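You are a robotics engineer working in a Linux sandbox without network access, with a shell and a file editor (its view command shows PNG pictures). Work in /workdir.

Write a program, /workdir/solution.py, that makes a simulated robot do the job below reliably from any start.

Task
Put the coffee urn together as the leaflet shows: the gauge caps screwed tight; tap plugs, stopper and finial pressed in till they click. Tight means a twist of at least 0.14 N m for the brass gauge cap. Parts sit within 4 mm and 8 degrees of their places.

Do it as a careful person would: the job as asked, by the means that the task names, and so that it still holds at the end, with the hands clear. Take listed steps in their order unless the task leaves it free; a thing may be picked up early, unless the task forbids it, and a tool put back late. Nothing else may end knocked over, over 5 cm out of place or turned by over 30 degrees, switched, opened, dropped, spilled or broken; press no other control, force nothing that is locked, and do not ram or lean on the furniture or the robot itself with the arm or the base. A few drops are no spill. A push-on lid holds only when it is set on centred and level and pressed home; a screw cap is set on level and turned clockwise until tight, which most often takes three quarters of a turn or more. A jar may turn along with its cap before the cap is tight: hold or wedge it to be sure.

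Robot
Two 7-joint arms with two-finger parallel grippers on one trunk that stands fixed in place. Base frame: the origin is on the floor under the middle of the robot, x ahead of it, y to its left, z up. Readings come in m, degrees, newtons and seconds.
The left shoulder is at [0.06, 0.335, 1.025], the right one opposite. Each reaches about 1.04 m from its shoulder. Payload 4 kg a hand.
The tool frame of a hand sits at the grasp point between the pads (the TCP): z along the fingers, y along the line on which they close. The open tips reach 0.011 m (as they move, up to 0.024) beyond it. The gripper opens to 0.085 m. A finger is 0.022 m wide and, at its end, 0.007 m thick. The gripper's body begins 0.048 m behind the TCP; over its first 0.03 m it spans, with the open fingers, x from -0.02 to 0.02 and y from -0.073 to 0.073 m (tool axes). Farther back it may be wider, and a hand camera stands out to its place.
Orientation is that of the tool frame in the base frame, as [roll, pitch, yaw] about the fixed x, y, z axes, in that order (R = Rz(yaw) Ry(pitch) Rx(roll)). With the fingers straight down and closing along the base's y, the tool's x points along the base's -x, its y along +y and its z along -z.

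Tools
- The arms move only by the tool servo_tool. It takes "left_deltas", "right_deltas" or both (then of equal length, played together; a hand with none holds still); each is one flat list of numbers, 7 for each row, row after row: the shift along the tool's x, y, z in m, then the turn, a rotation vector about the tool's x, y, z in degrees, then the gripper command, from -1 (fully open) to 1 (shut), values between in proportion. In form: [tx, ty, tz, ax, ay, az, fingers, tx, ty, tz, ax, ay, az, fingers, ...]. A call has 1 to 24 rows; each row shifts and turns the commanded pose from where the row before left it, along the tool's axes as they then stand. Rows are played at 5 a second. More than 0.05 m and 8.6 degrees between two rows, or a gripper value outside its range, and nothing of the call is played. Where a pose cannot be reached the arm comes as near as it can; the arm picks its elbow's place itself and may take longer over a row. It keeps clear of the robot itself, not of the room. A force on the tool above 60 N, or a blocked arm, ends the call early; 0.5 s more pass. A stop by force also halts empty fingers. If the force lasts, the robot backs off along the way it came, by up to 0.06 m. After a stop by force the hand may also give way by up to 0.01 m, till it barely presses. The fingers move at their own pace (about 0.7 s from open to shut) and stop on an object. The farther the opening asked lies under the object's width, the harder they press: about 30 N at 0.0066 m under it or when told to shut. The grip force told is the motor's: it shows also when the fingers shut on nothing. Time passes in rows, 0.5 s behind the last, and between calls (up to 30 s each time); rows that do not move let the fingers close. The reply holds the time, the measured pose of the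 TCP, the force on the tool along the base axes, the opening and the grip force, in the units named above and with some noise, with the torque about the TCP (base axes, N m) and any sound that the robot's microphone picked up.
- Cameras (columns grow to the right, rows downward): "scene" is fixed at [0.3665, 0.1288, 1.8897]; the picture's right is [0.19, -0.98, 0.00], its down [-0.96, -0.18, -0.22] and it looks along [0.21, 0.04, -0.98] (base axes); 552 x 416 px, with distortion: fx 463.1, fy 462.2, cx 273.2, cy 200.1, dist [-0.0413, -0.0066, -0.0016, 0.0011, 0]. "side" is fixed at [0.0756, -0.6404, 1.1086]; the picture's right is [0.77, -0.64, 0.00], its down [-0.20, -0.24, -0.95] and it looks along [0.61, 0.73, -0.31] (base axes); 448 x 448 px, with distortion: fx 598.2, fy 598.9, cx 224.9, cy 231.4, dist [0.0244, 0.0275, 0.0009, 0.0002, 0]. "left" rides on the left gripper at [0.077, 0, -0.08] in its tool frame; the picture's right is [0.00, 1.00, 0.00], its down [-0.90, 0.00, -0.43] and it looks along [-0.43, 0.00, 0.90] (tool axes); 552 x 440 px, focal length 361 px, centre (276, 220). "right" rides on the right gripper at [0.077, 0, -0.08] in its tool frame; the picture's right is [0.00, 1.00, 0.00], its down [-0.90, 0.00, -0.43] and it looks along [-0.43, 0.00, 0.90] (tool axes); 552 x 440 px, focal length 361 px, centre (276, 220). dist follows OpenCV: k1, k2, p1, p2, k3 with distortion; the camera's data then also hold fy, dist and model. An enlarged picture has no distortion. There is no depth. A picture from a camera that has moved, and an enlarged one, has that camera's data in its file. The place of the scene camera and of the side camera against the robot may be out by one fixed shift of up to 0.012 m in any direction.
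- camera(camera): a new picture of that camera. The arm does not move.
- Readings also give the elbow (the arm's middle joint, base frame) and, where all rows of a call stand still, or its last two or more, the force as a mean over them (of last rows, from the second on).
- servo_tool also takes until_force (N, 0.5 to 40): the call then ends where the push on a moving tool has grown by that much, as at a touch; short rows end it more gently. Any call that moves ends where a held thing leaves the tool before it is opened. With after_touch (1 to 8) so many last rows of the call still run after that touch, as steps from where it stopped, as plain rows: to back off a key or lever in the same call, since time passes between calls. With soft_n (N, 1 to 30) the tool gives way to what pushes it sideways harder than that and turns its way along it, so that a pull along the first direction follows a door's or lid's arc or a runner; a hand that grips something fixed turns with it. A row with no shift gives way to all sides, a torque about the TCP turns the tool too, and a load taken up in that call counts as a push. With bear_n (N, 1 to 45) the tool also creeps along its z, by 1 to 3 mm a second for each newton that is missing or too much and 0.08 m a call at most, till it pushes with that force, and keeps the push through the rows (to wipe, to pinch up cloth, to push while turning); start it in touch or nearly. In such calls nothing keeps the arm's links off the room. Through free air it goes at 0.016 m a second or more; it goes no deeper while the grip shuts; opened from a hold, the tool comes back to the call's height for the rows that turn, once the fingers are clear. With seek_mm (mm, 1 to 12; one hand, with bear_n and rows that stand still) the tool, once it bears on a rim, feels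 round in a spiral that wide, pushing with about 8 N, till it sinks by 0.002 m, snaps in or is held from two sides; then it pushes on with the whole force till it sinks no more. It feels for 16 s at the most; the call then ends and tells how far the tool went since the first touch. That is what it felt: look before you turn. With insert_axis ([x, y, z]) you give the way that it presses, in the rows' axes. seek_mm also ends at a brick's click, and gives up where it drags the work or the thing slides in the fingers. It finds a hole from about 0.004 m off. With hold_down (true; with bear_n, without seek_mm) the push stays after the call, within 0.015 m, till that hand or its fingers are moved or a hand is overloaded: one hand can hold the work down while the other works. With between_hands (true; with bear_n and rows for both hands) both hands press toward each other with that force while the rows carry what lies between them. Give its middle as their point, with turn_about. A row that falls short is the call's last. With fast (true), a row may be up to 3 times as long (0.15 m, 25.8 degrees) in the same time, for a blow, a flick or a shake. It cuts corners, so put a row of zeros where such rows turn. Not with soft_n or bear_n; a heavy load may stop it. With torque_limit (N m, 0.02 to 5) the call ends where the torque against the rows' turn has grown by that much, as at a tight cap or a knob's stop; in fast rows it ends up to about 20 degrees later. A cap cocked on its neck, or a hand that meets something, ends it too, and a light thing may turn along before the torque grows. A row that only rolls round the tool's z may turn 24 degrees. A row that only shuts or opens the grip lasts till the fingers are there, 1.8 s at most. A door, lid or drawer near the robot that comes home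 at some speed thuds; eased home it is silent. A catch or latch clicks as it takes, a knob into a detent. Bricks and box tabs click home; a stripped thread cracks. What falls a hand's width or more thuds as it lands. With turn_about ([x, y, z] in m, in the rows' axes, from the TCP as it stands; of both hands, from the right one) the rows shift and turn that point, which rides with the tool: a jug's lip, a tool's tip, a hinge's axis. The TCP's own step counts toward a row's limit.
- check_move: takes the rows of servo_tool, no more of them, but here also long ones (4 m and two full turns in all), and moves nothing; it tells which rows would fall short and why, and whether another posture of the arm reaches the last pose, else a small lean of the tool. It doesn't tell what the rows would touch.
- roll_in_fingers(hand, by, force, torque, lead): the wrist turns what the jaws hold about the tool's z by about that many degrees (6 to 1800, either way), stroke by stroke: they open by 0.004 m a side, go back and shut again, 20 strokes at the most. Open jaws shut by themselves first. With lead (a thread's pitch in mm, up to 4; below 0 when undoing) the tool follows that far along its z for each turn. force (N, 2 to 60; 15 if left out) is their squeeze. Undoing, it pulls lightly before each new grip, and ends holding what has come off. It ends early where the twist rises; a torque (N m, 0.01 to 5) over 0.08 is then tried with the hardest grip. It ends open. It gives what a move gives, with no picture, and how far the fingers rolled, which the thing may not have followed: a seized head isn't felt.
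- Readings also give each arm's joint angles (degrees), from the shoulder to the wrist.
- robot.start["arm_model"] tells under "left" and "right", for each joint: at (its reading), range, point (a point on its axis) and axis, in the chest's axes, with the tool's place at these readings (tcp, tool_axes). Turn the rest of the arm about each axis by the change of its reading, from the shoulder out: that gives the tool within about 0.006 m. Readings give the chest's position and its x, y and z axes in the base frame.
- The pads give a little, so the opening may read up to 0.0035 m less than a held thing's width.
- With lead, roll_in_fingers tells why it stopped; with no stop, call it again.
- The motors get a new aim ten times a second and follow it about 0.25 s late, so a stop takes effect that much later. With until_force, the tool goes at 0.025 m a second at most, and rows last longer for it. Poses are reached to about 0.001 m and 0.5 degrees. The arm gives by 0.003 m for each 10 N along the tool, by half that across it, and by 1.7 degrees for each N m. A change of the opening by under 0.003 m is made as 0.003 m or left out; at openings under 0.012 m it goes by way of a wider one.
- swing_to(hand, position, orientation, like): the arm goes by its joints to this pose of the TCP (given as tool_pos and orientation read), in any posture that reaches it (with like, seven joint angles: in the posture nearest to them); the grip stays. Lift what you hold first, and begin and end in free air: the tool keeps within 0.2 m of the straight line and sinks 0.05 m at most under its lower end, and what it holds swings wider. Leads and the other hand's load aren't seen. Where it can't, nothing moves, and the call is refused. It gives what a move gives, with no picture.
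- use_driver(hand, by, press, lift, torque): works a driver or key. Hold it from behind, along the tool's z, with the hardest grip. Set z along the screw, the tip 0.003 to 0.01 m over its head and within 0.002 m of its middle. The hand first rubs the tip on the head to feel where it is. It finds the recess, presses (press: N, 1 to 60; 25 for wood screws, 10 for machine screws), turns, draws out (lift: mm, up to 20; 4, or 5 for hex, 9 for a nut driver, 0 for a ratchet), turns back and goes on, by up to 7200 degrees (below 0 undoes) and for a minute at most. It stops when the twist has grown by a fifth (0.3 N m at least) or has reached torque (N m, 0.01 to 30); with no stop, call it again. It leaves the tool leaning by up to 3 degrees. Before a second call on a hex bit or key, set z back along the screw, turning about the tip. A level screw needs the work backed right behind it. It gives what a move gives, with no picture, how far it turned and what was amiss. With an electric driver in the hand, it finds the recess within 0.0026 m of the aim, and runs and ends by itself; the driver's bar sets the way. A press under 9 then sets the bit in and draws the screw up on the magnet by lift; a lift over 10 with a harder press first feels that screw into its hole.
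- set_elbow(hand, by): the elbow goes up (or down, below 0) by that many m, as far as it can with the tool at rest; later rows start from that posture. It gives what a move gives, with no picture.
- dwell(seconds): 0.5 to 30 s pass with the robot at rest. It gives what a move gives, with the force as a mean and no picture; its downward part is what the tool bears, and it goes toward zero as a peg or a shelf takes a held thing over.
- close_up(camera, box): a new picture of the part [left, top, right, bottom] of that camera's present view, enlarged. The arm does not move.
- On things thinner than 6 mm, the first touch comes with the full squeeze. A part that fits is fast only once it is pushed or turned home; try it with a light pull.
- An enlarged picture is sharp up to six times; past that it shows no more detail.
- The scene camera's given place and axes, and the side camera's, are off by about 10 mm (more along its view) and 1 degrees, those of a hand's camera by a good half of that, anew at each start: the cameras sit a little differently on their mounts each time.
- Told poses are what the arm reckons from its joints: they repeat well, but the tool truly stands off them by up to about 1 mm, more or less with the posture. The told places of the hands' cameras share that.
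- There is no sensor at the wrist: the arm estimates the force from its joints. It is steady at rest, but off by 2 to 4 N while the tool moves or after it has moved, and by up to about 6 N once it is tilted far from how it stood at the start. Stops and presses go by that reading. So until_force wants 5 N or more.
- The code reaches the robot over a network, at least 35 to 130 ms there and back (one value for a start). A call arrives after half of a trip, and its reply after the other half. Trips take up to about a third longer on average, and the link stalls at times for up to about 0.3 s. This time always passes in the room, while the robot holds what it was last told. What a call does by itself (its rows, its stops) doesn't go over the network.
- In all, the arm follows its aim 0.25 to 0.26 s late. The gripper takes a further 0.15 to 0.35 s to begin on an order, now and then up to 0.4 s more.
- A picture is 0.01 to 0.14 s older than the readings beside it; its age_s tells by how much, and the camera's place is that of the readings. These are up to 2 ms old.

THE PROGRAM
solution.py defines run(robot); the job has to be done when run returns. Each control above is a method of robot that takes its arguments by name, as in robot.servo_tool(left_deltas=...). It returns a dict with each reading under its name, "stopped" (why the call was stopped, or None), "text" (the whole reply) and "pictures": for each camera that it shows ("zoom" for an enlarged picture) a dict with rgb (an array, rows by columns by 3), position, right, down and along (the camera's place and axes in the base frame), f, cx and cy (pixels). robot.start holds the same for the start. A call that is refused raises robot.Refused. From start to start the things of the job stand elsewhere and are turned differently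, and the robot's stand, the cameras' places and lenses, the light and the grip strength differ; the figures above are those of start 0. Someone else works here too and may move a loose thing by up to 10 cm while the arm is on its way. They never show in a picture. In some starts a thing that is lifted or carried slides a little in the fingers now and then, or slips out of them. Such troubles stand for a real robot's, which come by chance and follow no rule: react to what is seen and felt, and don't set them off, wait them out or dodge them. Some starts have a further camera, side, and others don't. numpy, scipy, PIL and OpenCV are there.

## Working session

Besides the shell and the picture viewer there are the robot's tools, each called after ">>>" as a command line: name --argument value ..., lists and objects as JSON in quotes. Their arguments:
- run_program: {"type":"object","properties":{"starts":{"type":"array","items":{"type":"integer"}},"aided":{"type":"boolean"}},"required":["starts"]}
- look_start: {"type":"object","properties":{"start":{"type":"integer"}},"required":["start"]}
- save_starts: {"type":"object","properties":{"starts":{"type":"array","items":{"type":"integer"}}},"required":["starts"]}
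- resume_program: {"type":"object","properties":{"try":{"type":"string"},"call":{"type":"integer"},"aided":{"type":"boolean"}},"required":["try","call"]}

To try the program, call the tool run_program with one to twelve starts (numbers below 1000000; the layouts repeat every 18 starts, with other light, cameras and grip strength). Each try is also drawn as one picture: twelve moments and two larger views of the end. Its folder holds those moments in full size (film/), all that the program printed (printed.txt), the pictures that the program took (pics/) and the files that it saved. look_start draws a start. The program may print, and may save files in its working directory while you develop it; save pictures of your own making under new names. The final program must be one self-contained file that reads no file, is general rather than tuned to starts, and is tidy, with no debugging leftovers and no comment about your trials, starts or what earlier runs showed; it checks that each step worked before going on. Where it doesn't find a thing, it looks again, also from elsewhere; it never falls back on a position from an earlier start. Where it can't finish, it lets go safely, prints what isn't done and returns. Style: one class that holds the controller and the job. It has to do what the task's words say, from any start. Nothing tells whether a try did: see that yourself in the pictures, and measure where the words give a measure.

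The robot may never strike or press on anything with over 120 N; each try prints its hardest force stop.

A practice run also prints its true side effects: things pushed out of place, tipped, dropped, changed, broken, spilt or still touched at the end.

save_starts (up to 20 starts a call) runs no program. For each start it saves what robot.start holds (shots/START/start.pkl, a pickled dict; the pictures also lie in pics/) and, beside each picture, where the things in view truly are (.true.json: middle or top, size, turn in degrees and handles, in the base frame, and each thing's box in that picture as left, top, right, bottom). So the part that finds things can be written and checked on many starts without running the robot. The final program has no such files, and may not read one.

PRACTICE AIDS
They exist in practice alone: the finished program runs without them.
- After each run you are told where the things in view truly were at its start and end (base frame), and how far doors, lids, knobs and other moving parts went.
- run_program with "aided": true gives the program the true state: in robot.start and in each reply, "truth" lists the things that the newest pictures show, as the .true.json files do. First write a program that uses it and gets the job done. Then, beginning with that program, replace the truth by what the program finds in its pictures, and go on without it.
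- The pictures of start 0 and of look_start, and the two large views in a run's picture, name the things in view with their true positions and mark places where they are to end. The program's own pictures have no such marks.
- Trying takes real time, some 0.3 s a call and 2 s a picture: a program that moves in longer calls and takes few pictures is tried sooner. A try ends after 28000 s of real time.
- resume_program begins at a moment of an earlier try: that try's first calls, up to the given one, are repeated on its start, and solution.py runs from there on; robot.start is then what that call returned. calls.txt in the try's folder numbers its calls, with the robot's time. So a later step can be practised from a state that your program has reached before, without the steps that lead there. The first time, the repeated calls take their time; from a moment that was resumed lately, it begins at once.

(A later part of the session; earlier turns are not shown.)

```bash
cd /workdir && grep -n "" runs/075_start200/out.txt | cut -c1-190 | sed -n 1,175p
```

```text
1:#2 t=370 r [572.4 -159.6 1101.4] e[-0.8 0.6 0.4][-0.1 -0.0 0.2] F[0.4 -0.7 2.7] w=85.2 g=0.1 j=[38,12,16,90,10,50,-27] 
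2:   pic 0 #3
3:   pic 1 #4
4:   lead seal [603.9 -267.2 729.1] 0.58 
5:#6 t=373 r [724.2 -145.2 1072.3] e[0.5 -0.0 -1.5][-0.1 -0.1 0.2] F[-0.8 -0.2 1.8] w=85.2 g=0.1 j=[25,36,13,56,-1,64,-16] 
6:   pic 2 #7
7:   pic 3 #8
8:   examined seal [603.8 -269.3 725.4] 0.00 (0.79 0.69) True 
9:   pick seal right 11.00 31.70 30.00 158.00
10:#10 t=379 r [562.8 -51.5 789.0] e[-1.2 0.8 0.6][0.1 -0.2 -0.2] F[0.3 -0.5 2.1] w=31.6 g=0.1 j=[28,42,-1,104,1,12,0] 
11:   pic 4 #11
12:   before [0.1 -0.3 -0.2] 0.79 
13:#12 t=380 r [564.2 -53.3 773.1] e[0.2 -0.6 -0.1][-0.0 -0.0 0.2] F[-0.2 0.1 1.1] w=31.6 g=0.1 j=[27,44,-2,104,1,10,1] 
14:#13 t=382 r [564.1 -52.7 748.9] e[0.1 -0.0 0.7][-0.0 0.1 -0.2] F[-0.3 0.6 0.3] w=31.6 g=0.0 j=[28,47,-1,104,1,7,1] 
15:#14 t=383 r [564.2 -52.7 748.9]  F[-0.2 0.6 0.6] w=14.0 g=4.1 j=[28,47,-1,104,1,7,1] 
16:#15 t=385 r [564.1 -52.2 787.6] e[0.1 0.5 -0.6][-0.0 0.1 -0.2] F[-0.1 0.4 1.2] w=14.0 g=4.2 j=[28,42,-1,103,1,12,0] 
17:   pic 5 #16
18:   grip 0.72 
19:   place 9.24 45.00
20:#18 t=390 r [620.5 148.7 980.4] e[-1.0 0.4 -0.1][0.2 -0.1 0.4] F[-0.4 0.0 0.5] w=14.0 g=3.7 j=[37,47,-6,51,2,59,5] 
21:   pic 6 #19
22:   grip 0.62 
23:   base urn [-0.1 -0.1 0.3] 0.65 0.70
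24:#20 t=392 r [621.8 147.9 963.7] e[0.2 -0.8 -0.1][-0.2 0.1 -0.1] F[0.4 -0.2 1.2] w=14.0 g=3.6 j=[37,48,-6,51,3,59,4] 
25:   pic 7 #21
26:   grip 0.61 
27:   base urn [-0.2 -0.3 -0.0] 0.82 0.70
28:#22 t=393 r [621.5 149.0 962.2] e[0.0 0.6 0.4][0.3 -0.1 -0.2] F[0.0 0.8 0.7] w=14.0 g=3.5 j=[37,48,-6,52,2,57,4] 
29:#23 t=394 r [621.4 148.2 958.5] e[-0.1 -0.2 0.2][-0.3 0.1 0.2] F[0.0 1.1 1.0] w=14.0 g=3.0 j=[37,49,-6,52,3,58,5] 
30:#24 t=396 r [621.4 148.1 958.5]  F[-0.1 1.0 1.2] w=16.8 g=0.0 j=[37,49,-6,52,3,58,5] 
31:#25 t=398 r [621.8 148.8 947.6] e[0.3 0.4 2.3][0.0 -0.2 -0.2] F[-0.7 0.5 5.1] w=18.5 g=4.3 j=[37,49,-6,54,3,56,4] 
32:#26 t=399 r [621.6 148.7 947.6] e[0.1 0.3 0.0][-0.1 -0.1 -0.3] F[-0.5 0.7 3.0] w=18.5 g=3.9 j=[37,49,-6,54,3,56,4] 
33:   height 0.00 
34:#27 t=400 r [621.6 148.7 947.1]  F[-0.5 0.5 1.6] w=26.0 g=0.1 j=[37,49,-6,54,3,56,4] 
35:#28 t=401 r [622.0 147.7 954.6] e[0.5 -0.7 -0.2][0.4 -0.1 0.3] F[-0.5 0.2 0.6] w=26.0 g=0.1 j=[37,48,-6,54,2,56,5] 
36:#29 t=403 r [621.9 147.7 954.7]  F[-0.8 0.5 0.2] w=17.5 g=8.8 j=[37,48,-6,54,2,56,5] 
37:   ! 17.50 
38:#30 t=404 r [621.9 147.7 954.7]  F[-0.6 0.2 0.0] w=26.0 g=0.1 j=[37,48,-6,54,2,56,5] 
39:#31 t=405 r [621.3 149.6 950.3] e[-0.2 1.2 0.0][-0.2 0.0 -0.3] F[0.0 -0.5 1.3] w=26.0 g=0.0 j=[37,49,-6,53,3,56,4] 
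40:#32 t=406 r [621.4 149.5 950.2]  F[0.1 -0.6 1.2] w=18.5 g=9.2 j=[37,49,-6,53,3,56,4] 
41:#33 t=408 r [621.7 147.1 961.7] e[0.2 -1.3 -0.1][-0.1 -0.1 0.2] F[-0.3 0.3 0.7] w=17.9 g=9.0 j=[37,48,-6,52,3,58,5] 
42:#34 t=409 r [621.7 147.1 961.7]  F[-0.5 0.4 0.9] w=17.9 g=17.9 j=[37,48,-6,52,3,58,5] 
43:#35 t=411 r [621.5 147.6 982.7] e[-0.2 0.5 0.9][0.0 0.0 0.0] F[0.1 -0.5 0.2] w=17.9 g=17.8 j=[37,48,-6,50,3,61,5] 
44:Trying again: the seal got stuck on the end of the glass.
45:   pic 8 #36
46:#38 t=416 r [558.6 -70.0 788.1] e[-0.8 0.2 -1.0][0.1 0.2 0.2] F[-1.0 1.3 0.2] w=17.9 g=18.4 j=[32,41,5,106,1,11,-10] 
47:#39 t=418 r [559.9 -69.4 755.8] e[0.5 0.8 7.7][0.1 0.1 -0.3] F[-0.1 -0.2 0.5] w=17.9 g=17.7 j=[33,46,5,106,0,7,-11] ["stopped in row 8 (right hand): the force on the tool changed by as mu
48:#40 t=420 r [559.9 -69.4 755.8]  F[0.1 -0.2 0.6] w=25.6 g=0.2 j=[33,46,5,106,0,7,-11] 
49:   ! set down 0.00 21.96 
50:#41 t=421 r [558.8 -70.5 789.0] e[-0.6 -0.3 -0.1][0.1 0.1 -0.3] F[1.3 0.0 0.0] w=25.6 g=0.0 j=[33,41,5,106,0,11,-10] 
51:Trying again: the seal has to be taken anew.
52:#43 t=425 r [591.2 115.7 1110.0] e[-2.0 0.9 -1.0][-0.1 -0.2 0.3] F[-0.7 0.1 1.0] w=85.2 g=0.1 j=[60,40,26,45,4,74,-43] 
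53:   pic 9 #44
54:   pic 10 #45
55:   lead seal [780.0 487.5 725.4] 0.28 
56:   pic 11 #46
57:   lead seal [621.9 148.7 931.1] () ()
58:   pic 12 #47
59:   lead seal [623.0 68.7 929.9] () ()
60:#49 t=429 r [573.5 -161.1 1102.2] e[0.3 -0.9 1.2][0.1 0.1 -0.1] F[-0.8 1.2 2.2] w=85.2 g=0.0 j=[46,13,27,90,6,50,-24] 
61:   pic 13 #50
62:   pic 14 #51
63:   examined seal [783.0 488.4 731.2] 111.27 (0.00 0.00) True 
64:   pick seal right 10.93 31.70 3.88 158.00
65:#53 t=434 r [602.9 -269.4 788.8] e[-0.0 -0.0 0.4][0.0 -0.0 -0.2] F[0.1 -0.1 2.3] w=32.0 g=0.0 j=[10,40,5,110,-13,9,9] 
66:   pic 15 #54
67:   before [0.2 -0.8 -0.1] 0.80 
68:#55 t=435 r [603.7 -270.0 772.7] e[0.5 0.2 -0.6][0.0 -0.0 -0.1] F[-0.4 -0.4 3.0] w=32.0 g=0.1 j=[10,42,4,110,-13,6,9] 
69:#56 t=437 r [603.3 -270.2 748.2] e[0.1 -0.0 -0.1][0.1 0.0 0.4] F[0.8 0.3 1.2] w=32.0 g=0.0 j=[8,45,2,110,-13,3,10] 
70:#57 t=439 r [603.2 -270.3 748.2]  F[0.9 0.2 1.4] w=14.4 g=3.5 j=[8,45,2,110,-13,3,10] 
71:#58 t=440 r [602.6 -270.6 788.3] e[-0.6 -0.4 -0.0][0.1 -0.1 -0.1] F[-0.8 1.0 1.1] w=14.4 g=3.1 j=[10,40,5,110,-13,8,9] 
72:   pic 16 #59
73:   grip 0.75 
74:   place 11.76 45.00
75:#61 t=446 r [620.9 149.2 978.9] e[-0.4 1.2 -1.1][-0.2 -0.0 0.0] F[-2.7 0.6 1.1] w=14.4 g=2.8 j=[40,47,2,51,-6,60,9] 
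76:   pic 17 #62
77:   grip 0.61 
78:   base urn [0.3 -0.1 0.0] 0.91 0.70
79:#63 t=448 r [622.6 148.0 962.4] e[0.7 -0.5 -0.5][0.1 -0.0 -0.1] F[-0.6 0.5 1.5] w=14.4 g=3.1 j=[40,48,3,52,-6,58,10] 
80:   pic 18 #64
81:   grip 0.63 
82:   base urn [-0.3 0.1 0.2] 0.89 0.72
83:#65 t=449 r [621.4 149.4 961.3] e[-0.2 0.8 0.2][0.1 -0.0 -0.1] F[0.1 0.2 0.7] w=14.4 g=3.0 j=[40,48,3,52,-6,58,9] 
84:#66 t=450 r [622.2 147.9 957.0] e[0.6 -0.7 -0.6][-0.0 0.0 0.4] F[-0.8 -1.2 1.5] w=14.4 g=3.2 j=[40,48,2,53,-6,57,10] 
85:#67 t=452 r [622.0 147.9 957.3]  F[-1.2 -1.1 1.0] w=17.5 g=1.4 j=[40,48,2,53,-6,57,10] 
86:#68 t=454 r [622.8 148.0 953.0] e[1.2 -0.6 8.4][0.2 -0.5 -0.1] F[-2.0 -2.5 9.3] w=17.9 g=3.7 j=[40,48,2,54,-6,56,10] 
87:#69 t=456 r [621.5 148.1 953.6] e[-0.1 -0.5 0.6][-0.1 -0.1 -0.1] F[0.7 -2.3 2.7] w=17.2 g=1.7 j=[40,48,2,53,-6,57,9] 
88:   height 0.00 
89:#70 t=456 r [621.2 148.9 952.6]  F[-1.1 -0.4 1.6] w=26.0 g=0.0 j=[40,48,2,53,-6,56,9] 
90:#71 t=457 r [621.6 148.1 954.1] e[-0.0 -0.5 0.0][0.0 0.2 -0.0] F[-0.2 0.7 0.5] w=26.0 g=0.0 j=[40,48,2,53,-6,57,10] 
91:#72 t=459 r [621.7 148.1 955.7]  F[-0.2 0.5 1.7] w=12.7 g=0.9 j=[40,48,2,53,-6,57,10] 
92:   free 12.70 
93:#73 t=460 r [621.9 148.4 954.4]  F[-0.5 1.1 0.7] w=25.6 g=0.1 j=[40,48,2,53,-6,57,10] 
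94:#74 t=462 r [621.2 148.9 996.8] e[-0.7 0.5 0.4][0.0 0.0 0.0] F[1.1 0.7 0.8] w=25.6 g=0.0 j=[40,47,2,47,-5,64,9] 
95:   pic 19 #75
96:#76 t=464 r [545.3 69.2 1011.6] e[0.2 -0.2 -0.2][0.0 -0.1 -0.0] F[0.6 0.0 0.8] w=25.6 g=0.3 j=[39,30,3,76,-6,52,12] 
97:   pic 20 #77
98:   seated seal [1.4 -2.1 5.0] 0.51 0.63 
99:#79 t=467 r [573.3 -159.9 1101.9] e[0.1 0.3 0.9][0.0 0.2 -0.2] F[0.0 1.3 1.8] w=84.8 g=0.0 j=[42,12,22,90,8,51,-26] 
100:   pic 21 #80
101:   pic 22 #81
102:   lead seal [562.5 -65.0 725.4] 0.69 
103:#83 t=469 r [724.0 -144.9 1073.7] e[0.3 0.3 -0.1][0.0 -0.1 0.1] F[-0.2 -0.1 2.6] w=84.8 g=0.0 j=[27,37,18,56,-5,64,-14] 
104:   pic 23 #84
105:   pic 24 #85
106:   examined seal [563.0 -67.5 725.4] 0.00 (0.80 0.75) True 
107:   pick seal right 10.17 31.70 30.63 158.00
108:#87 t=475 r [561.4 -69.0 788.3] e[-0.8 -1.1 -0.1][-0.1 0.1 -0.1] F[1.2 0.9 2.1] w=32.0 g=0.0 j=[26,42,0,106,-6,11,10] 
109:   pic 25 #88
110:   before [0.1 -0.7 -0.2] 0.80 
111:#89 t=476 r [562.2 -68.0 773.0] e[-0.1 0.6 -0.3][-0.1 0.1 0.3] F[0.2 -0.2 2.0] w=32.0 g=0.1 j=[26,44,-1,106,-6,9,10] 
112:#90 t=478 r [562.3 -68.6 748.4] e[0.0 0.0 0.1][-0.1 0.1 -0.2] F[-0.1 0.9 1.9] w=32.0 g=0.0 j=[26,47,-1,106,-6,6,10] 
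113:#91 t=480 r [562.3 -68.6 748.9]  F[0.0 0.8 3.4] w=14.4 g=3.1 j=[26,46,-1,106,-6,6,10] 
114:#92 t=482 r [562.5 -68.9 787.9] e[0.2 -0.3 -0.4][-0.0 0.0 0.4] F[-0.8 1.1 -0.3] w=14.4 g=3.6 j=[26,42,-1,105,-6,11,10] 
115:   pic 26 #93
116:   grip 0.75 
117:   place 9.75 15.00
118:#95 t=486 r [621.5 68.2 979.1] e[-0.7 -0.1 -0.3][-0.1 -0.2 -0.3] F[-0.5 0.1 1.1] w=14.4 g=3.6 j=[48,41,18,64,-6,55,-18] 
119:   pic 27 #96
120:   grip 0.53 
121:   base urn [-0.5 1.8 0.2] 0.04 0.63
122:#97 t=488 r [622.6 70.2 962.8] e[0.6 -0.4 0.3][0.1 -0.1 0.0] F[0.2 0.7 1.5] w=14.4 g=3.1 j=[48,42,18,65,-5,53,-19] 
123:   pic 28 #98
124:   grip 0.59 
125:   base urn [-0.0 -0.1 -0.6] -0.01 0.62
126:#99 t=489 r [621.1 70.0 960.2] e[-0.8 -0.5 0.3][0.1 -0.1 0.1] F[0.6 0.6 0.6] w=14.4 g=3.2 j=[48,42,18,66,-5,53,-20] 
127:#100 t=490 r [622.6 71.5 956.8] e[0.7 1.0 0.4][0.2 -0.2 0.1] F[0.2 1.0 2.5] w=14.4 g=3.8 j=[48,43,18,66,-5,52,-20] 
128:#101 t=492 r [622.4 71.4 956.4]  F[0.2 0.2 0.9] w=17.5 g=0.2 j=[48,43,18,65,-5,53,-20] 
129:#102 t=494 r [622.1 70.4 943.5] e[0.2 -0.1 0.1][-0.2 0.2 0.1] F[0.2 0.4 2.2] w=17.9 g=3.5 j=[48,43,18,66,-5,51,-20] 
130:   height 0.00 
131:#103 t=496 r [622.1 70.3 943.6]  F[-0.2 1.0 2.7] w=25.6 g=0.1 j=[48,43,18,67,-6,51,-19] 
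132:#104 t=497 r [621.5 70.7 953.1] e[-0.4 0.2 0.2][-0.3 -0.2 -0.4] F[0.3 0.5 0.8] w=25.6 g=0.0 j=[49,43,19,66,-5,52,-20] 
133:#105 t=498 r [621.5 70.7 953.0]  F[0.4 0.6 0.8] w=17.9 g=12.9 j=[49,43,19,66,-5,52,-20] 
134:   ! 17.90 
135:#106 t=499 r [621.5 70.7 953.0]  F[0.4 0.5 0.9] w=25.6 g=0.1 j=[49,43,19,66,-5,52,-20] 
136:#107 t=500 r [621.7 70.8 947.7] e[-0.2 0.3 -0.7][-0.3 -0.2 0.1] F[0.1 0.9 2.2] w=25.6 g=0.0 j=[48,43,18,66,-5,51,-20] 
137:#108 t=502 r [622.1 70.0 948.4]  F[-0.3 1.3 1.5] w=17.9 g=7.4 j=[48,43,18,66,-5,52,-19] 
138:#109 t=503 r [622.0 71.3 960.1] e[0.1 0.8 0.2][0.2 0.0 0.2] F[-0.1 0.0 1.4] w=17.9 g=6.6 j=[48,42,18,65,-5,53,-20] 
139:#110 t=504 r [622.0 71.2 959.9]  F[-0.2 0.2 1.3] w=17.9 g=18.2 j=[48,42,18,65,-5,53,-20] 
140:#111 t=506 r [621.6 70.8 980.2] e[-0.4 -0.4 0.3][0.0 0.0 0.0] F[0.5 -0.1 0.2] w=17.9 g=17.8 j=[48,42,18,63,-5,56,-20] 
141:Trying again: the seal got stuck on the end of the glass.
142:   pic 29 #112
143:#114 t=511 r [559.3 -70.2 787.9] e[0.1 -0.2 -0.6][-0.1 -0.1 -0.3] F[0.6 -0.3 3.1] w=17.9 g=18.0 j=[34,42,8,106,-5,11,-5] 
144:#115 t=514 r [559.1 -70.3 752.5] e[-0.1 -0.3 5.0][-0.1 -0.1 0.2] F[0.1 0.4 1.7] w=17.9 g=18.0 j=[34,46,6,107,-5,6,-5] ["stopped in row 8 (right hand): the force on the tool changed by as
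145:#116 t=515 r [559.1 -70.4 752.4]  F[0.0 0.7 1.7] w=25.6 g=0.0 j=[34,46,6,107,-5,6,-5] 
146:   ! set down 0.00 21.97 
147:#117 t=516 r [559.3 -69.7 788.7] e[0.1 0.3 0.2][-0.1 -0.1 0.2] F[-1.4 -0.8 1.3] w=25.6 g=0.1 j=[34,41,7,106,-5,11,-5] 
148:Trying again: the seal has to be taken anew.
149:#119 t=520 r [594.1 114.4 1111.4] e[0.9 -0.4 0.4][-0.2 -0.0 -0.0] F[-0.5 1.5 1.4] w=85.2 g=0.1 j=[61,41,30,44,0,75,-41] 
150:   pic 30 #120
151:   pic 31 #121
152:   lead seal [627.5 175.0 725.4] 0.40 
153:   pic 32 #122
154:   lead seal [622.6 70.5 929.8] () ()
155:#124 t=524 r [482.5 -134.9 1052.7] e[-1.2 0.3 -1.1][0.1 0.1 -0.1] F[-0.7 -0.1 1.3] w=85.2 g=0.1 j=[64,8,35,104,10,49,-35] 
156:   pic 33 #125
157:   pic 34 #126
158:   examined seal [611.4 177.2 730.1] 90.00 (0.53 0.01) True 
159:#128 t=528 r [724.5 -146.1 1072.8] e[0.8 -0.9 -1.0][0.1 0.2 -0.1] F[0.2 0.2 1.6] w=85.2 g=0.0 j=[32,38,30,56,-14,66,-9] 
160:   pic 35 #129
161:   pic 36 #130
162:   lead seal [560.0 -67.5 725.4] 0.68 
163:#132 t=531 r [483.2 -134.5 1054.2] e[-0.5 0.7 0.4][0.1 0.1 -0.1] F[1.0 0.0 1.7] w=85.2 g=0.0 j=[65,8,36,103,10,49,-35] 
164:   pic 37 #133
165:   pic 38 #134
166:   examined seal [560.4 -69.6 725.4] 0.00 (0.73 0.80) True 
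167:   pick seal right 10.53 31.70 47.95 158.00
168:#136 t=537 r [561.3 -70.7 788.8] e[1.5 -0.4 0.4][0.0 -0.3 -0.2] F[-0.3 0.4 1.6] w=32.0 g=0.0 j=[17,42,-8,104,-17,14,42] 
169:   pic 39 #137
170:   before [0.1 -0.2 -0.2] 0.78 
171:#138 t=538 r [559.6 -70.7 773.0] e[-0.3 -0.2 -0.3][0.0 -0.3 0.2] F[0.7 0.2 0.3] w=32.0 g=0.1 j=[16,44,-9,104,-17,12,43] 
172:#139 t=540 r [560.0 -70.2 748.3] e[0.1 0.3 0.0][0.1 0.3 0.3] F[-0.3 0.0 1.6] w=32.0 g=0.0 j=[15,48,-10,104,-17,9,43] 
173:#140 t=541 r [559.9 -70.2 748.4]  F[-0.6 0.2 1.6] w=14.0 g=3.5 j=[16,48,-10,104,-17,9,43] 
174:#141 t=543 r [560.1 -69.7 788.5] e[0.2 0.8 0.2][-0.3 0.3 0.2] F[-0.4 -0.4 0.9] w=14.0 g=3.2 j=[17,43,-8,103,-16,15,41] 
175:   pic 40 #142
```

```bash
cd /workdir && grep -n "" runs/075_start200/out.txt | cut -c1-190 | sed -n 176,330p; python3 tools/pv.py 075_start200 17:21 c=2 s=0.9
```

```text
176:   grip 0.72 
177:   place 10.41 15.00
178:#144 t=548 r [620.4 69.7 979.0] e[-1.7 -0.5 0.2][-0.1 -0.3 -0.1] F[-0.9 -0.3 1.6] w=14.0 g=3.4 j=[52,42,27,65,-13,55,-15] 
179:   pic 41 #145
180:   grip 0.50 
181:   base urn [-0.3 0.3 0.6] 0.01 0.63
182:#146 t=549 r [622.5 70.5 962.1] e[0.5 -0.0 -0.3][0.1 -0.1 -0.1] F[-1.5 -0.1 2.3] w=14.0 g=3.1 j=[52,43,26,66,-13,54,-14] 
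183:   pic 42 #147
184:   grip 0.59 
185:   base urn [0.4 -0.2 -0.7] 0.02 0.62
186:#148 t=551 r [622.5 70.5 960.0] e[0.1 0.2 0.3][-0.3 0.0 0.4] F[-2.2 -0.4 2.6] w=14.0 g=3.1 j=[52,43,26,65,-13,54,-14] 
187:#149 t=552 r [622.3 70.4 955.9] e[-0.1 0.1 -0.3][0.1 -0.1 -0.1] F[-1.4 -0.6 2.6] w=14.0 g=2.9 j=[52,43,26,66,-13,53,-14] 
188:#150 t=553 r [622.3 70.4 956.0]  F[-1.6 -0.7 2.5] w=17.2 g=0.6 j=[52,43,26,66,-13,53,-14] 
189:#151 t=556 r [622.5 70.9 945.8] e[0.1 0.6 2.6][0.3 0.2 -0.1] F[-1.2 0.1 5.7] w=17.9 g=4.1 j=[52,44,26,67,-14,52,-14] 
190:#152 t=557 r [622.3 69.8 945.7] e[-0.1 -0.5 -0.1][0.2 0.3 -0.1] F[-1.1 0.5 4.2] w=17.9 g=4.2 j=[52,44,26,67,-13,52,-14] 
191:   height 0.00 
192:#153 t=558 r [622.6 70.0 946.2]  F[-0.8 0.9 2.7] w=26.0 g=0.0 j=[52,44,26,67,-13,52,-14] 
193:#154 t=559 r [621.9 71.0 952.6] e[-0.5 0.7 -0.1][0.1 -0.2 -0.1] F[-0.7 0.7 1.8] w=26.0 g=0.0 j=[52,43,26,67,-13,52,-14] 
194:#155 t=560 r [622.0 71.0 952.5]  F[-0.5 0.6 1.7] w=14.8 g=0.1 j=[52,44,26,66,-13,53,-15] 
195:   free 14.80 
196:#156 t=562 r [621.9 71.0 952.5]  F[-0.5 0.7 1.8] w=26.0 g=0.0 j=[52,44,26,66,-13,53,-15] 
197:#157 t=564 r [622.0 70.6 995.3] e[0.1 -0.4 0.8][0.1 0.0 0.0] F[-0.2 -0.1 1.0] w=26.0 g=0.1 j=[52,42,26,61,-12,59,-15] 
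198:   pic 43 #158
199:#159 t=566 r [516.1 41.2 1009.5] e[0.3 -0.6 -0.8][0.2 -0.0 0.2] F[-1.1 2.0 2.3] w=26.0 g=0.0 j=[64,28,31,84,-7,51,-20] 
200:   pic 44 #160
201:   seated seal [0.3 0.7 1.0] 0.73 0.77 
202:#162 t=568 r [572.8 -160.1 1101.5] e[-0.4 0.1 0.5][0.2 0.2 -0.0] F[1.0 1.1 0.9] w=85.2 g=0.0 j=[57,14,42,91,0,50,-19] 
203:   pic 45 #163
204:   pick cap right 3.85 40.60 15.00 155.00
205:#165 t=572 r [531.1 -146.1 798.4] e[0.7 -0.6 -0.6][-0.1 -0.1 -0.1] F[-0.6 -0.7 1.8] w=40.4 g=0.1 j=[28,36,6,120,-16,-1,7] 
206:   pic 46 #166
207:   before [-0.1 -0.5 -0.1] 0.67 
208:#167 t=574 r [530.9 -146.3 784.3] e[0.6 -0.3 0.4][-0.1 -0.2 -0.1] F[-0.4 0.8 2.3] w=40.4 g=0.0 j=[27,38,5,120,-15,-3,7] 
209:#168 t=575 r [529.8 -145.7 759.0] e[-0.5 0.3 0.1][0.0 0.3 -0.1] F[-0.4 -0.6 1.3] w=40.4 g=0.0 j=[25,42,3,121,-15,-7,6] 
210:#169 t=577 r [529.9 -145.7 759.1]  F[-0.3 -0.6 1.6] w=27.2 g=32.1 j=[25,42,3,121,-15,-7,6] 
211:#170 t=579 r [530.8 -146.0 799.0] e[0.5 0.0 0.1][-0.1 -0.0 0.3] F[-0.1 0.0 0.4] w=27.2 g=31.7 j=[28,36,6,120,-15,0,7] 
212:   pic 47 #171
213:   grip 0.66 
214:   place 3.95 45.00
215:#173 t=584 r [619.4 146.1 988.2] e[0.0 -1.2 0.6][0.1 0.1 -0.0] F[0.1 0.2 0.0] w=27.2 g=31.9 j=[43,44,8,56,-11,55,11] 
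216:   pic 48 #174
217:   grip 0.63 
218:   base urn [0.1 -0.5 0.2] 0.12 0.69
219:#175 t=586 r [619.7 147.5 971.0] e[0.0 0.6 0.2][-0.1 -0.2 -0.1] F[0.9 0.3 0.3] w=27.2 g=32.0 j=[43,45,8,57,-10,53,11] 
220:   pic 49 #176
221:   grip 0.61 
222:   base urn [-0.6 -0.7 0.7] 0.69 0.68
223:#177 t=587 r [619.3 146.0 969.4] e[0.2 -0.2 -0.1][0.1 0.2 0.3] F[1.3 -0.5 1.3] w=27.2 g=32.0 j=[42,46,8,57,-11,54,12] 
224:#178 t=588 r [620.3 146.2 969.0] e[1.2 0.0 11.5][0.3 0.2 0.4] F[-0.3 -0.8 0.8] w=27.2 g=31.3 j=[42,46,7,57,-11,53,12] ["stopped in row 3 (right hand): the force on the tool changed by as
225:   height 19.49 
226:#179 t=605 rbear [616.9 142.7 965.6]  F[3.7 5.7 8.0] w=27.2 g=31.6 j=[42,44,6,63,-11,48,13] ['the right tool went since the first touch: [-0.0037,-0.0034,-0.0033]']
227:#180 t=607 r [617.0 143.5 965.6] e[0.1 0.8 8.1][0.2 -0.3 -1.0] F[0.9 0.8 1.2] w=27.2 g=31.8 j=[43,45,7,60,-10,51,10] ["stopped in row 3 (right hand): the force on the tool changed by as 
228:   height 16.09 
229:#181 t=624 rbear [615.5 143.1 964.9]  F[0.6 1.0 7.9] w=27.2 g=31.9 j=[43,43,6,64,-9,46,9] ['the right tool went since the first touch: [-0.0022,-0.0008,-0.0005]']
230:#182 t=625 r [618.4 145.0 965.8] e[-0.7 -1.2 -5.7][-0.5 0.5 0.2] F[0.0 1.1 2.0] w=27.2 g=32.0 j=[42,46,6,57,-9,54,11] 
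231:#183 t=626 r [618.2 145.5 968.4] e[-0.9 -0.7 -3.1][-0.3 0.1 -0.2] F[-1.2 -0.5 -2.2] w=27.2 g=31.9 j=[42,46,6,57,-8,54,10] 
232:   pic 50 #185
233:   grip 0.47 
234:   base urn [-3.0 0.2 0.3] 0.54 0.67
235:#186 t=629 r [618.3 145.9 970.0] e[1.2 -1.5 0.6][0.0 0.3 -0.1] F[-2.4 -2.7 -1.3] w=27.2 g=31.6 j=[42,45,6,57,-9,54,11] 
236:#187 t=630 r [618.7 146.1 966.8] e[1.6 -1.3 9.4][0.1 0.1 -0.1] F[-1.4 -0.9 1.3] w=27.2 g=31.8 j=[42,45,6,58,-9,53,10] ["stopped in row 2 (right hand): the force on the tool changed by as
237:   height 17.41 
238:#188 t=647 rbear [615.9 146.0 964.6]  F[3.2 4.2 9.1] w=27.2 g=32.1 j=[42,43,5,64,-8,45,10] ['the right tool went since the first touch: [-0.0021,-0.0002,-0.0018]']
239:#189 t=648 r [617.7 146.7 964.8] e[1.8 0.7 7.4][0.6 -0.2 0.0] F[3.0 3.7 15.0] w=26.8 g=31.7 j=[41,45,5,59,-8,51,10] 
240:#190 t=650 r [617.8 146.9 964.7] e[1.9 0.9 16.8][0.8 -0.6 0.2] F[0.5 -0.1 2.6] w=26.8 g=31.8 j=[41,45,4,60,-8,50,10] ["stopped in row 3 (right hand): the force on the tool changed by as 
241:   height 15.31 
242:#191 t=657 rbear [617.6 146.7 964.5]  F[2.1 1.8 1.3] w=26.8 g=31.7 j=[41,44,3,62,-8,47,12] ['the right tool went since the first touch: [-0.0008,-0.001,-0.0002]','stopped in row 2 (right
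243:#192 t=658 r [616.8 147.4 970.8] e[-0.3 -0.0 -0.6][-0.1 0.1 -0.1] F[0.4 0.2 0.5] w=26.8 g=31.8 j=[41,45,4,57,-7,53,10] 
244:#193 t=659 r [615.5 147.2 972.3] e[0.4 -0.2 0.9][-0.1 0.1 -0.1] F[0.6 -0.5 0.5] w=26.8 g=32.0 j=[42,45,4,58,-7,53,10] 
245:   pic 51 #194
246:   grip 0.65 
247:   base urn [-0.5 -0.4 0.2] 0.65 0.67
248:#195 t=661 r [613.3 146.4 970.2] e[-0.7 0.1 0.3][-0.2 -0.3 0.3] F[1.0 0.0 0.8] w=26.8 g=32.0 j=[42,44,4,59,-7,52,10] 
249:#196 t=662 r [614.4 146.5 965.3] e[0.4 0.2 7.4][0.4 -0.3 -0.1] F[1.1 -0.4 2.7] w=26.8 g=31.9 j=[41,45,4,60,-7,51,10] ['heard: thud',"stopped in row 3 (right hand): the force on the tool 
250:   height 15.43 
251:#197 t=665 rbear [615.5 146.9 952.2]  F[0.2 0.5 2.4] w=26.8 g=32.2 j=[41,45,4,62,-8,48,10] ['the right tool went since the first touch: [0.001,0.0001,-0.0129]','stopped in row 2 (right h
252:#198 t=666 r [615.8 147.4 952.3] e[0.3 0.5 3.9][0.3 -0.3 -0.1] F[0.2 0.0 6.0] w=26.8 g=32.3 j=[41,46,4,61,-7,49,10] 
253:   height 2.43 
254:#199 t=667 r [615.9 147.4 952.5] e[0.4 0.5 0.2][0.1 -0.1 -0.2] F[0.6 0.5 2.0] w=26.8 g=32.3 j=[41,46,4,60,-7,50,10] 
255:#200 t=668 r [615.9 147.4 952.5]  F[0.5 0.5 1.6] w=34.5 g=0.0 j=[41,46,4,60,-7,50,10] 
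256:#201 t=670 r [616.2 146.8 993.9] e[0.3 -0.6 -0.6][0.0 0.0 0.0] F[-0.1 1.1 0.2] w=34.5 g=0.0 j=[41,44,4,55,-7,56,9] 
257:   pic 52 #202
258:#203 t=672 r [537.7 68.3 1009.5] e[-1.3 -0.2 0.6][0.1 -0.1 0.1] F[0.1 0.4 0.8] w=34.5 g=0.1 j=[40,28,3,82,-6,46,11] 
259:   pic 53 #204
260:   seated cap [-4.0 -0.2 -3.0] 0.44 0.44 
261:#205 t=674 r [539.4 68.5 1120.6] e[1.7 0.2 0.6][-0.1 0.1 0.0] F[0.4 1.3 0.6] w=34.5 g=0.2 j=[40,25,3,65,-5,65,9] 
262:#206 t=677 rswing [469.4 -270.2 1120.6] e[-0.6 -0.2 0.6][-0.1 -0.1 -0.2] F[0.8 0.0 1.6] w=34.5 g=0.1 j=[2,-3,-9,101,5,58,-14] 
263:#208 t=680 l [618.4 147.7 988.9] e[-0.3 -0.1 -0.6][0.1 -0.1 0.0] F[-1.0 1.9 0.5] w=40.0 g=0.2 j=[15,41,-6,57,4,82,-20] 
264:   pic 54 #209
265:   base urn [0.4 -0.4 -0.2] 0.57 0.68
266:#210 t=681 l [619.9 148.5 969.7] e[0.8 0.5 0.4][0.0 -0.2 0.0] F[-0.5 0.5 -0.3] w=40.0 g=0.1 j=[15,42,-6,59,4,79,-20] 
267:#211 t=682 l [618.2 148.0 949.2] e[-1.0 -0.2 -0.1][0.1 0.3 -0.0] F[-0.8 1.3 0.4] w=40.0 g=0.0 j=[15,43,-6,61,4,76,-20] 
268:#212 t=747 l [621.9 153.7 951.7]  F[-1.1 1.9 0.5] w=43.2 g=0.1 j=[-1,49,-43,60,32,81,164] ['fingers rolled: 920.0','strokes: 6']
269:#213 t=787 l [621.6 154.1 949.8]  F[-0.6 1.1 1.2] w=41.6 g=0.0 j=[4,46,-30,61,22,78,110] ['fingers rolled: 322.0','strokes: 4','stopped: the twist at the wrist rose to the torque asked f
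270:#214 t=788 l [621.6 154.1 949.8]  F[-0.6 1.1 1.2] w=41.6 g=0.0 j=[4,46,-30,61,22,78,110] 
271:#215 t=790 l [621.6 154.1 992.3] e[0.0 0.0 0.5][0.1 -0.1 0.0] F[-0.9 0.2 -0.9] w=41.6 g=0.0 j=[5,44,-30,56,21,85,112] 
272:#216 t=791 l [609.9 157.9 1119.8] e[0.1 -0.1 -0.2][-0.1 0.1 -0.0] F[-0.8 1.7 -0.9] w=41.6 g=0.0 j=[9,43,-29,33,21,107,116] 
273:#217 t=797 lswing [470.1 410.3 1120.4] e[0.1 0.3 0.4][0.0 -0.1 0.2] F[-0.6 1.9 1.1] w=41.6 g=0.1 j=[-19,-3,-3,101,-8,58,19] 
274:#219 t=799 r [572.5 -159.8 1100.8] e[-0.7 0.4 -0.2][-0.0 0.2 0.1] F[-0.6 0.0 2.8] w=84.8 g=0.0 j=[14,13,-14,90,21,52,-36] 
275:   pic 55 #220
276:   pick cap right 1.40 40.60 30.00 155.00
277:#222 t=802 r [515.6 -198.3 799.0] e[0.4 0.4 0.0][0.2 0.1 0.2] F[-0.9 0.7 2.1] w=40.4 g=0.0 j=[1,35,-13,124,28,-3,-8] 
278:   pic 56 #223
279:   before [-0.1 -0.8 -0.0] 0.71 
280:#224 t=804 r [515.8 -199.4 783.2] e[0.7 0.1 -0.7][0.2 -0.3 -0.3] F[0.4 0.6 2.0] w=40.4 g=0.0 j=[4,37,-8,125,27,-7,-8] 
281:#225 t=805 r [515.1 -199.2 759.6] e[-0.0 0.3 0.7][-0.3 -0.2 0.2] F[0.9 0.9 2.3] w=40.4 g=0.0 j=[7,41,-5,126,26,-11,-6] 
282:#226 t=806 r [515.2 -199.2 759.6]  F[0.0 1.0 2.0] w=27.2 g=31.5 j=[6,41,-6,125,26,-10,-7] 
283:#227 t=808 r [515.2 -199.7 799.4] e[0.1 -0.2 0.5][-0.0 -0.1 -0.1] F[-0.5 0.6 0.8] w=27.2 g=31.3 j=[2,35,-12,125,27,-3,-8] 
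284:   pic 57 #228
285:   grip 0.66 
286:   place 1.11 45.00
287:#230 t=813 r [615.6 65.6 988.5] e[-1.2 0.5 0.1][0.1 -0.2 0.0] F[0.5 1.3 1.3] w=27.2 g=31.6 j=[17,40,-31,70,20,49,-1] 
288:   pic 58 #231
289:   grip 0.58 
290:   base urn [-0.7 1.8 0.1] -0.06 0.56
291:#232 t=815 r [615.9 66.9 970.9] e[0.1 -1.0 -0.6][0.1 0.1 0.2] F[-0.9 0.9 1.3] w=27.2 g=32.2 j=[18,41,-30,71,21,48,-2] 
292:   pic 59 #233
293:   grip 0.54 
294:   base urn [0.2 -0.1 0.3] 0.10 0.54
295:#234 t=816 r [616.2 68.5 970.3] e[0.3 0.7 0.5][-0.3 0.2 -0.0] F[-0.3 1.2 0.9] w=27.2 g=32.1 j=[19,42,-29,70,21,49,-3] 
296:#235 t=817 r [616.5 68.9 968.3] e[0.6 1.1 10.5][-0.2 -0.1 -0.0] F[0.0 1.5 2.1] w=27.2 g=31.4 j=[19,42,-29,70,21,48,-3] ["stopped in row 2 (right hand): the force on the tool changed by a
297:   height 18.50 
298:#236 t=824 rbear [615.8 72.8 954.2]  F[0.7 0.4 1.8] w=26.8 g=31.9 j=[19,42,-28,71,22,46,-3] ['the right tool went since the first touch: [-0.0007,0.004,-0.0138]','stopped in row 2 (right
299:#237 t=825 r [615.7 72.8 954.1] e[-0.1 0.0 5.8][-0.1 -0.2 -0.0] F[-1.0 -1.2 8.2] w=26.8 g=31.3 j=[19,42,-28,72,22,46,-3] 
300:   height 4.30 
301:#238 t=832 rbear [615.4 72.5 953.8]  F[0.5 0.9 1.5] w=26.8 g=31.9 j=[19,42,-28,74,21,43,-4] ['the right tool went since the first touch: [-0.0003,-0.0003,-0.0003]','stopped in row 2 (rig
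302:#239 t=833 r [615.4 72.5 953.8]  F[0.6 0.1 1.1] w=34.5 g=0.0 j=[19,42,-28,74,21,43,-4] 
303:#240 t=835 r [615.1 71.8 996.5] e[-0.3 -0.7 0.7][0.1 -0.1 0.0] F[0.2 0.8 1.6] w=34.5 g=0.0 j=[19,40,-29,69,20,49,-2] 
304:   pic 60 #241
305:#242 t=837 r [537.5 -6.8 1011.3] e[-0.1 -0.5 -0.2][0.0 0.0 0.0] F[0.9 0.6 1.5] w=34.5 g=0.1 j=[8,25,-33,91,15,42,1] 
306:   pic 61 #243
307:   seated cap [-1.3 4.1 2.1] 0.69 0.59 
308:#244 t=839 r [537.8 -6.1 1120.0] e[0.3 0.7 0.0][-0.0 0.0 0.1] F[-0.3 0.5 -0.6] w=34.5 g=0.0 j=[8,22,-35,76,11,60,4] 
309:#245 t=841 rswing [470.0 -270.5 1120.3] e[0.0 -0.5 0.3][-0.1 -0.1 0.2] F[0.0 1.7 2.1] w=34.5 g=0.0 j=[-9,-3,-19,101,4,57,-12] 
310:#247 t=844 l [619.4 70.6 988.2] e[0.4 -0.3 -0.3][0.1 -0.1 0.2] F[-2.0 0.0 -0.4] w=41.6 g=0.1 j=[20,47,-13,47,10,87,-30] 
311:   pic 62 #248
312:   base urn [-0.1 -0.6 -1.3] 0.05 0.59
313:#249 t=846 l [618.0 70.2 967.9] e[-0.7 0.1 0.6][0.1 -0.1 -0.3] F[-0.3 1.7 0.5] w=41.6 g=0.0 j=[20,47,-13,51,10,83,-30] 
314:#250 t=847 l [619.6 70.0 947.2] e[0.7 0.0 -0.1][-0.4 0.1 0.2] F[-1.5 0.6 0.3] w=41.6 g=0.1 j=[19,48,-13,53,9,80,-30] 
315:#251 t=911 l [618.1 74.1 944.1]  F[-0.8 0.3 -1.3] w=42.0 g=0.2 j=[10,52,-39,53,30,84,159] ['fingers rolled: 920.0','strokes: 6']
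316:#252 t=938 l [618.1 74.5 943.6]  F[-1.1 0.9 1.1] w=42.4 g=0.0 j=[14,49,-26,54,20,80,102] ['fingers rolled: 143.0','strokes: 3','stopped: the twist at the wrist rose to the torque asked f
317:#253 t=938 l [618.0 74.5 943.6]  F[-1.2 0.8 1.0] w=42.4 g=0.1 j=[14,49,-26,54,20,80,102] 
318:#254 t=940 l [617.8 74.0 985.9] e[-0.2 -0.5 0.3][0.0 0.0 0.0] F[-0.3 0.2 0.2] w=42.4 g=0.0 j=[15,48,-26,48,20,87,103] 
319:#255 t=942 l [582.7 90.5 1119.4] e[-0.4 0.2 -0.6][0.0 0.0 0.0] F[-0.7 0.9 -0.5] w=42.4 g=0.0 j=[17,42,-27,34,18,106,105] 
320:#256 t=947 lswing [470.0 410.3 1120.5] e[0.0 0.3 0.5][0.1 -0.1 -0.2] F[-2.3 0.6 1.5] w=42.4 g=0.0 j=[-18,-3,-2,101,-8,58,20] 
321:#258 t=949 r [573.6 -160.5 1101.1] e[0.4 -0.3 0.1][0.1 0.2 -0.2] F[0.0 0.1 2.3] w=85.2 g=0.1 j=[6,14,-25,89,24,54,-39] 
322:   pic 63 #259
323:   pick stopper right 10.01 42.60 -15.00 140.00
324:#261 t=953 r [563.2 -198.7 799.8] e[0.6 0.5 0.3][0.2 -0.3 0.1] F[-1.0 1.0 3.0] w=42.4 g=0.1 j=[70,58,61,125,52,-21,-109] 
325:   pic 64 #262
326:   before [-0.1 0.5 -0.1] 0.54 
327:#263 t=954 r [562.2 -199.3 784.5] e[-0.2 -0.6 0.1][-0.1 0.3 0.1] F[-0.5 0.8 3.4] w=42.4 g=0.0 j=[70,61,62,125,52,-23,-111] 
328:#264 t=956 r [562.0 -199.1 758.9] e[-0.4 -0.4 -0.5][-0.2 -0.2 -0.0] F[-0.4 1.0 3.7] w=42.4 g=0.0 j=[71,67,61,125,46,-27,-110] 
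329:#265 t=958 r [562.0 -199.1 758.9]  F[-0.5 1.0 3.7] w=30.0 g=31.5 j=[71,67,61,125,46,-27,-110] 
330:#266 t=960 r [562.9 -198.6 799.7] e[0.5 0.1 0.3][-0.1 -0.2 0.0] F[-0.4 -0.1 2.6] w=30.0 g=32.2 j=[70,58,61,125,53,-20,-109] 
```

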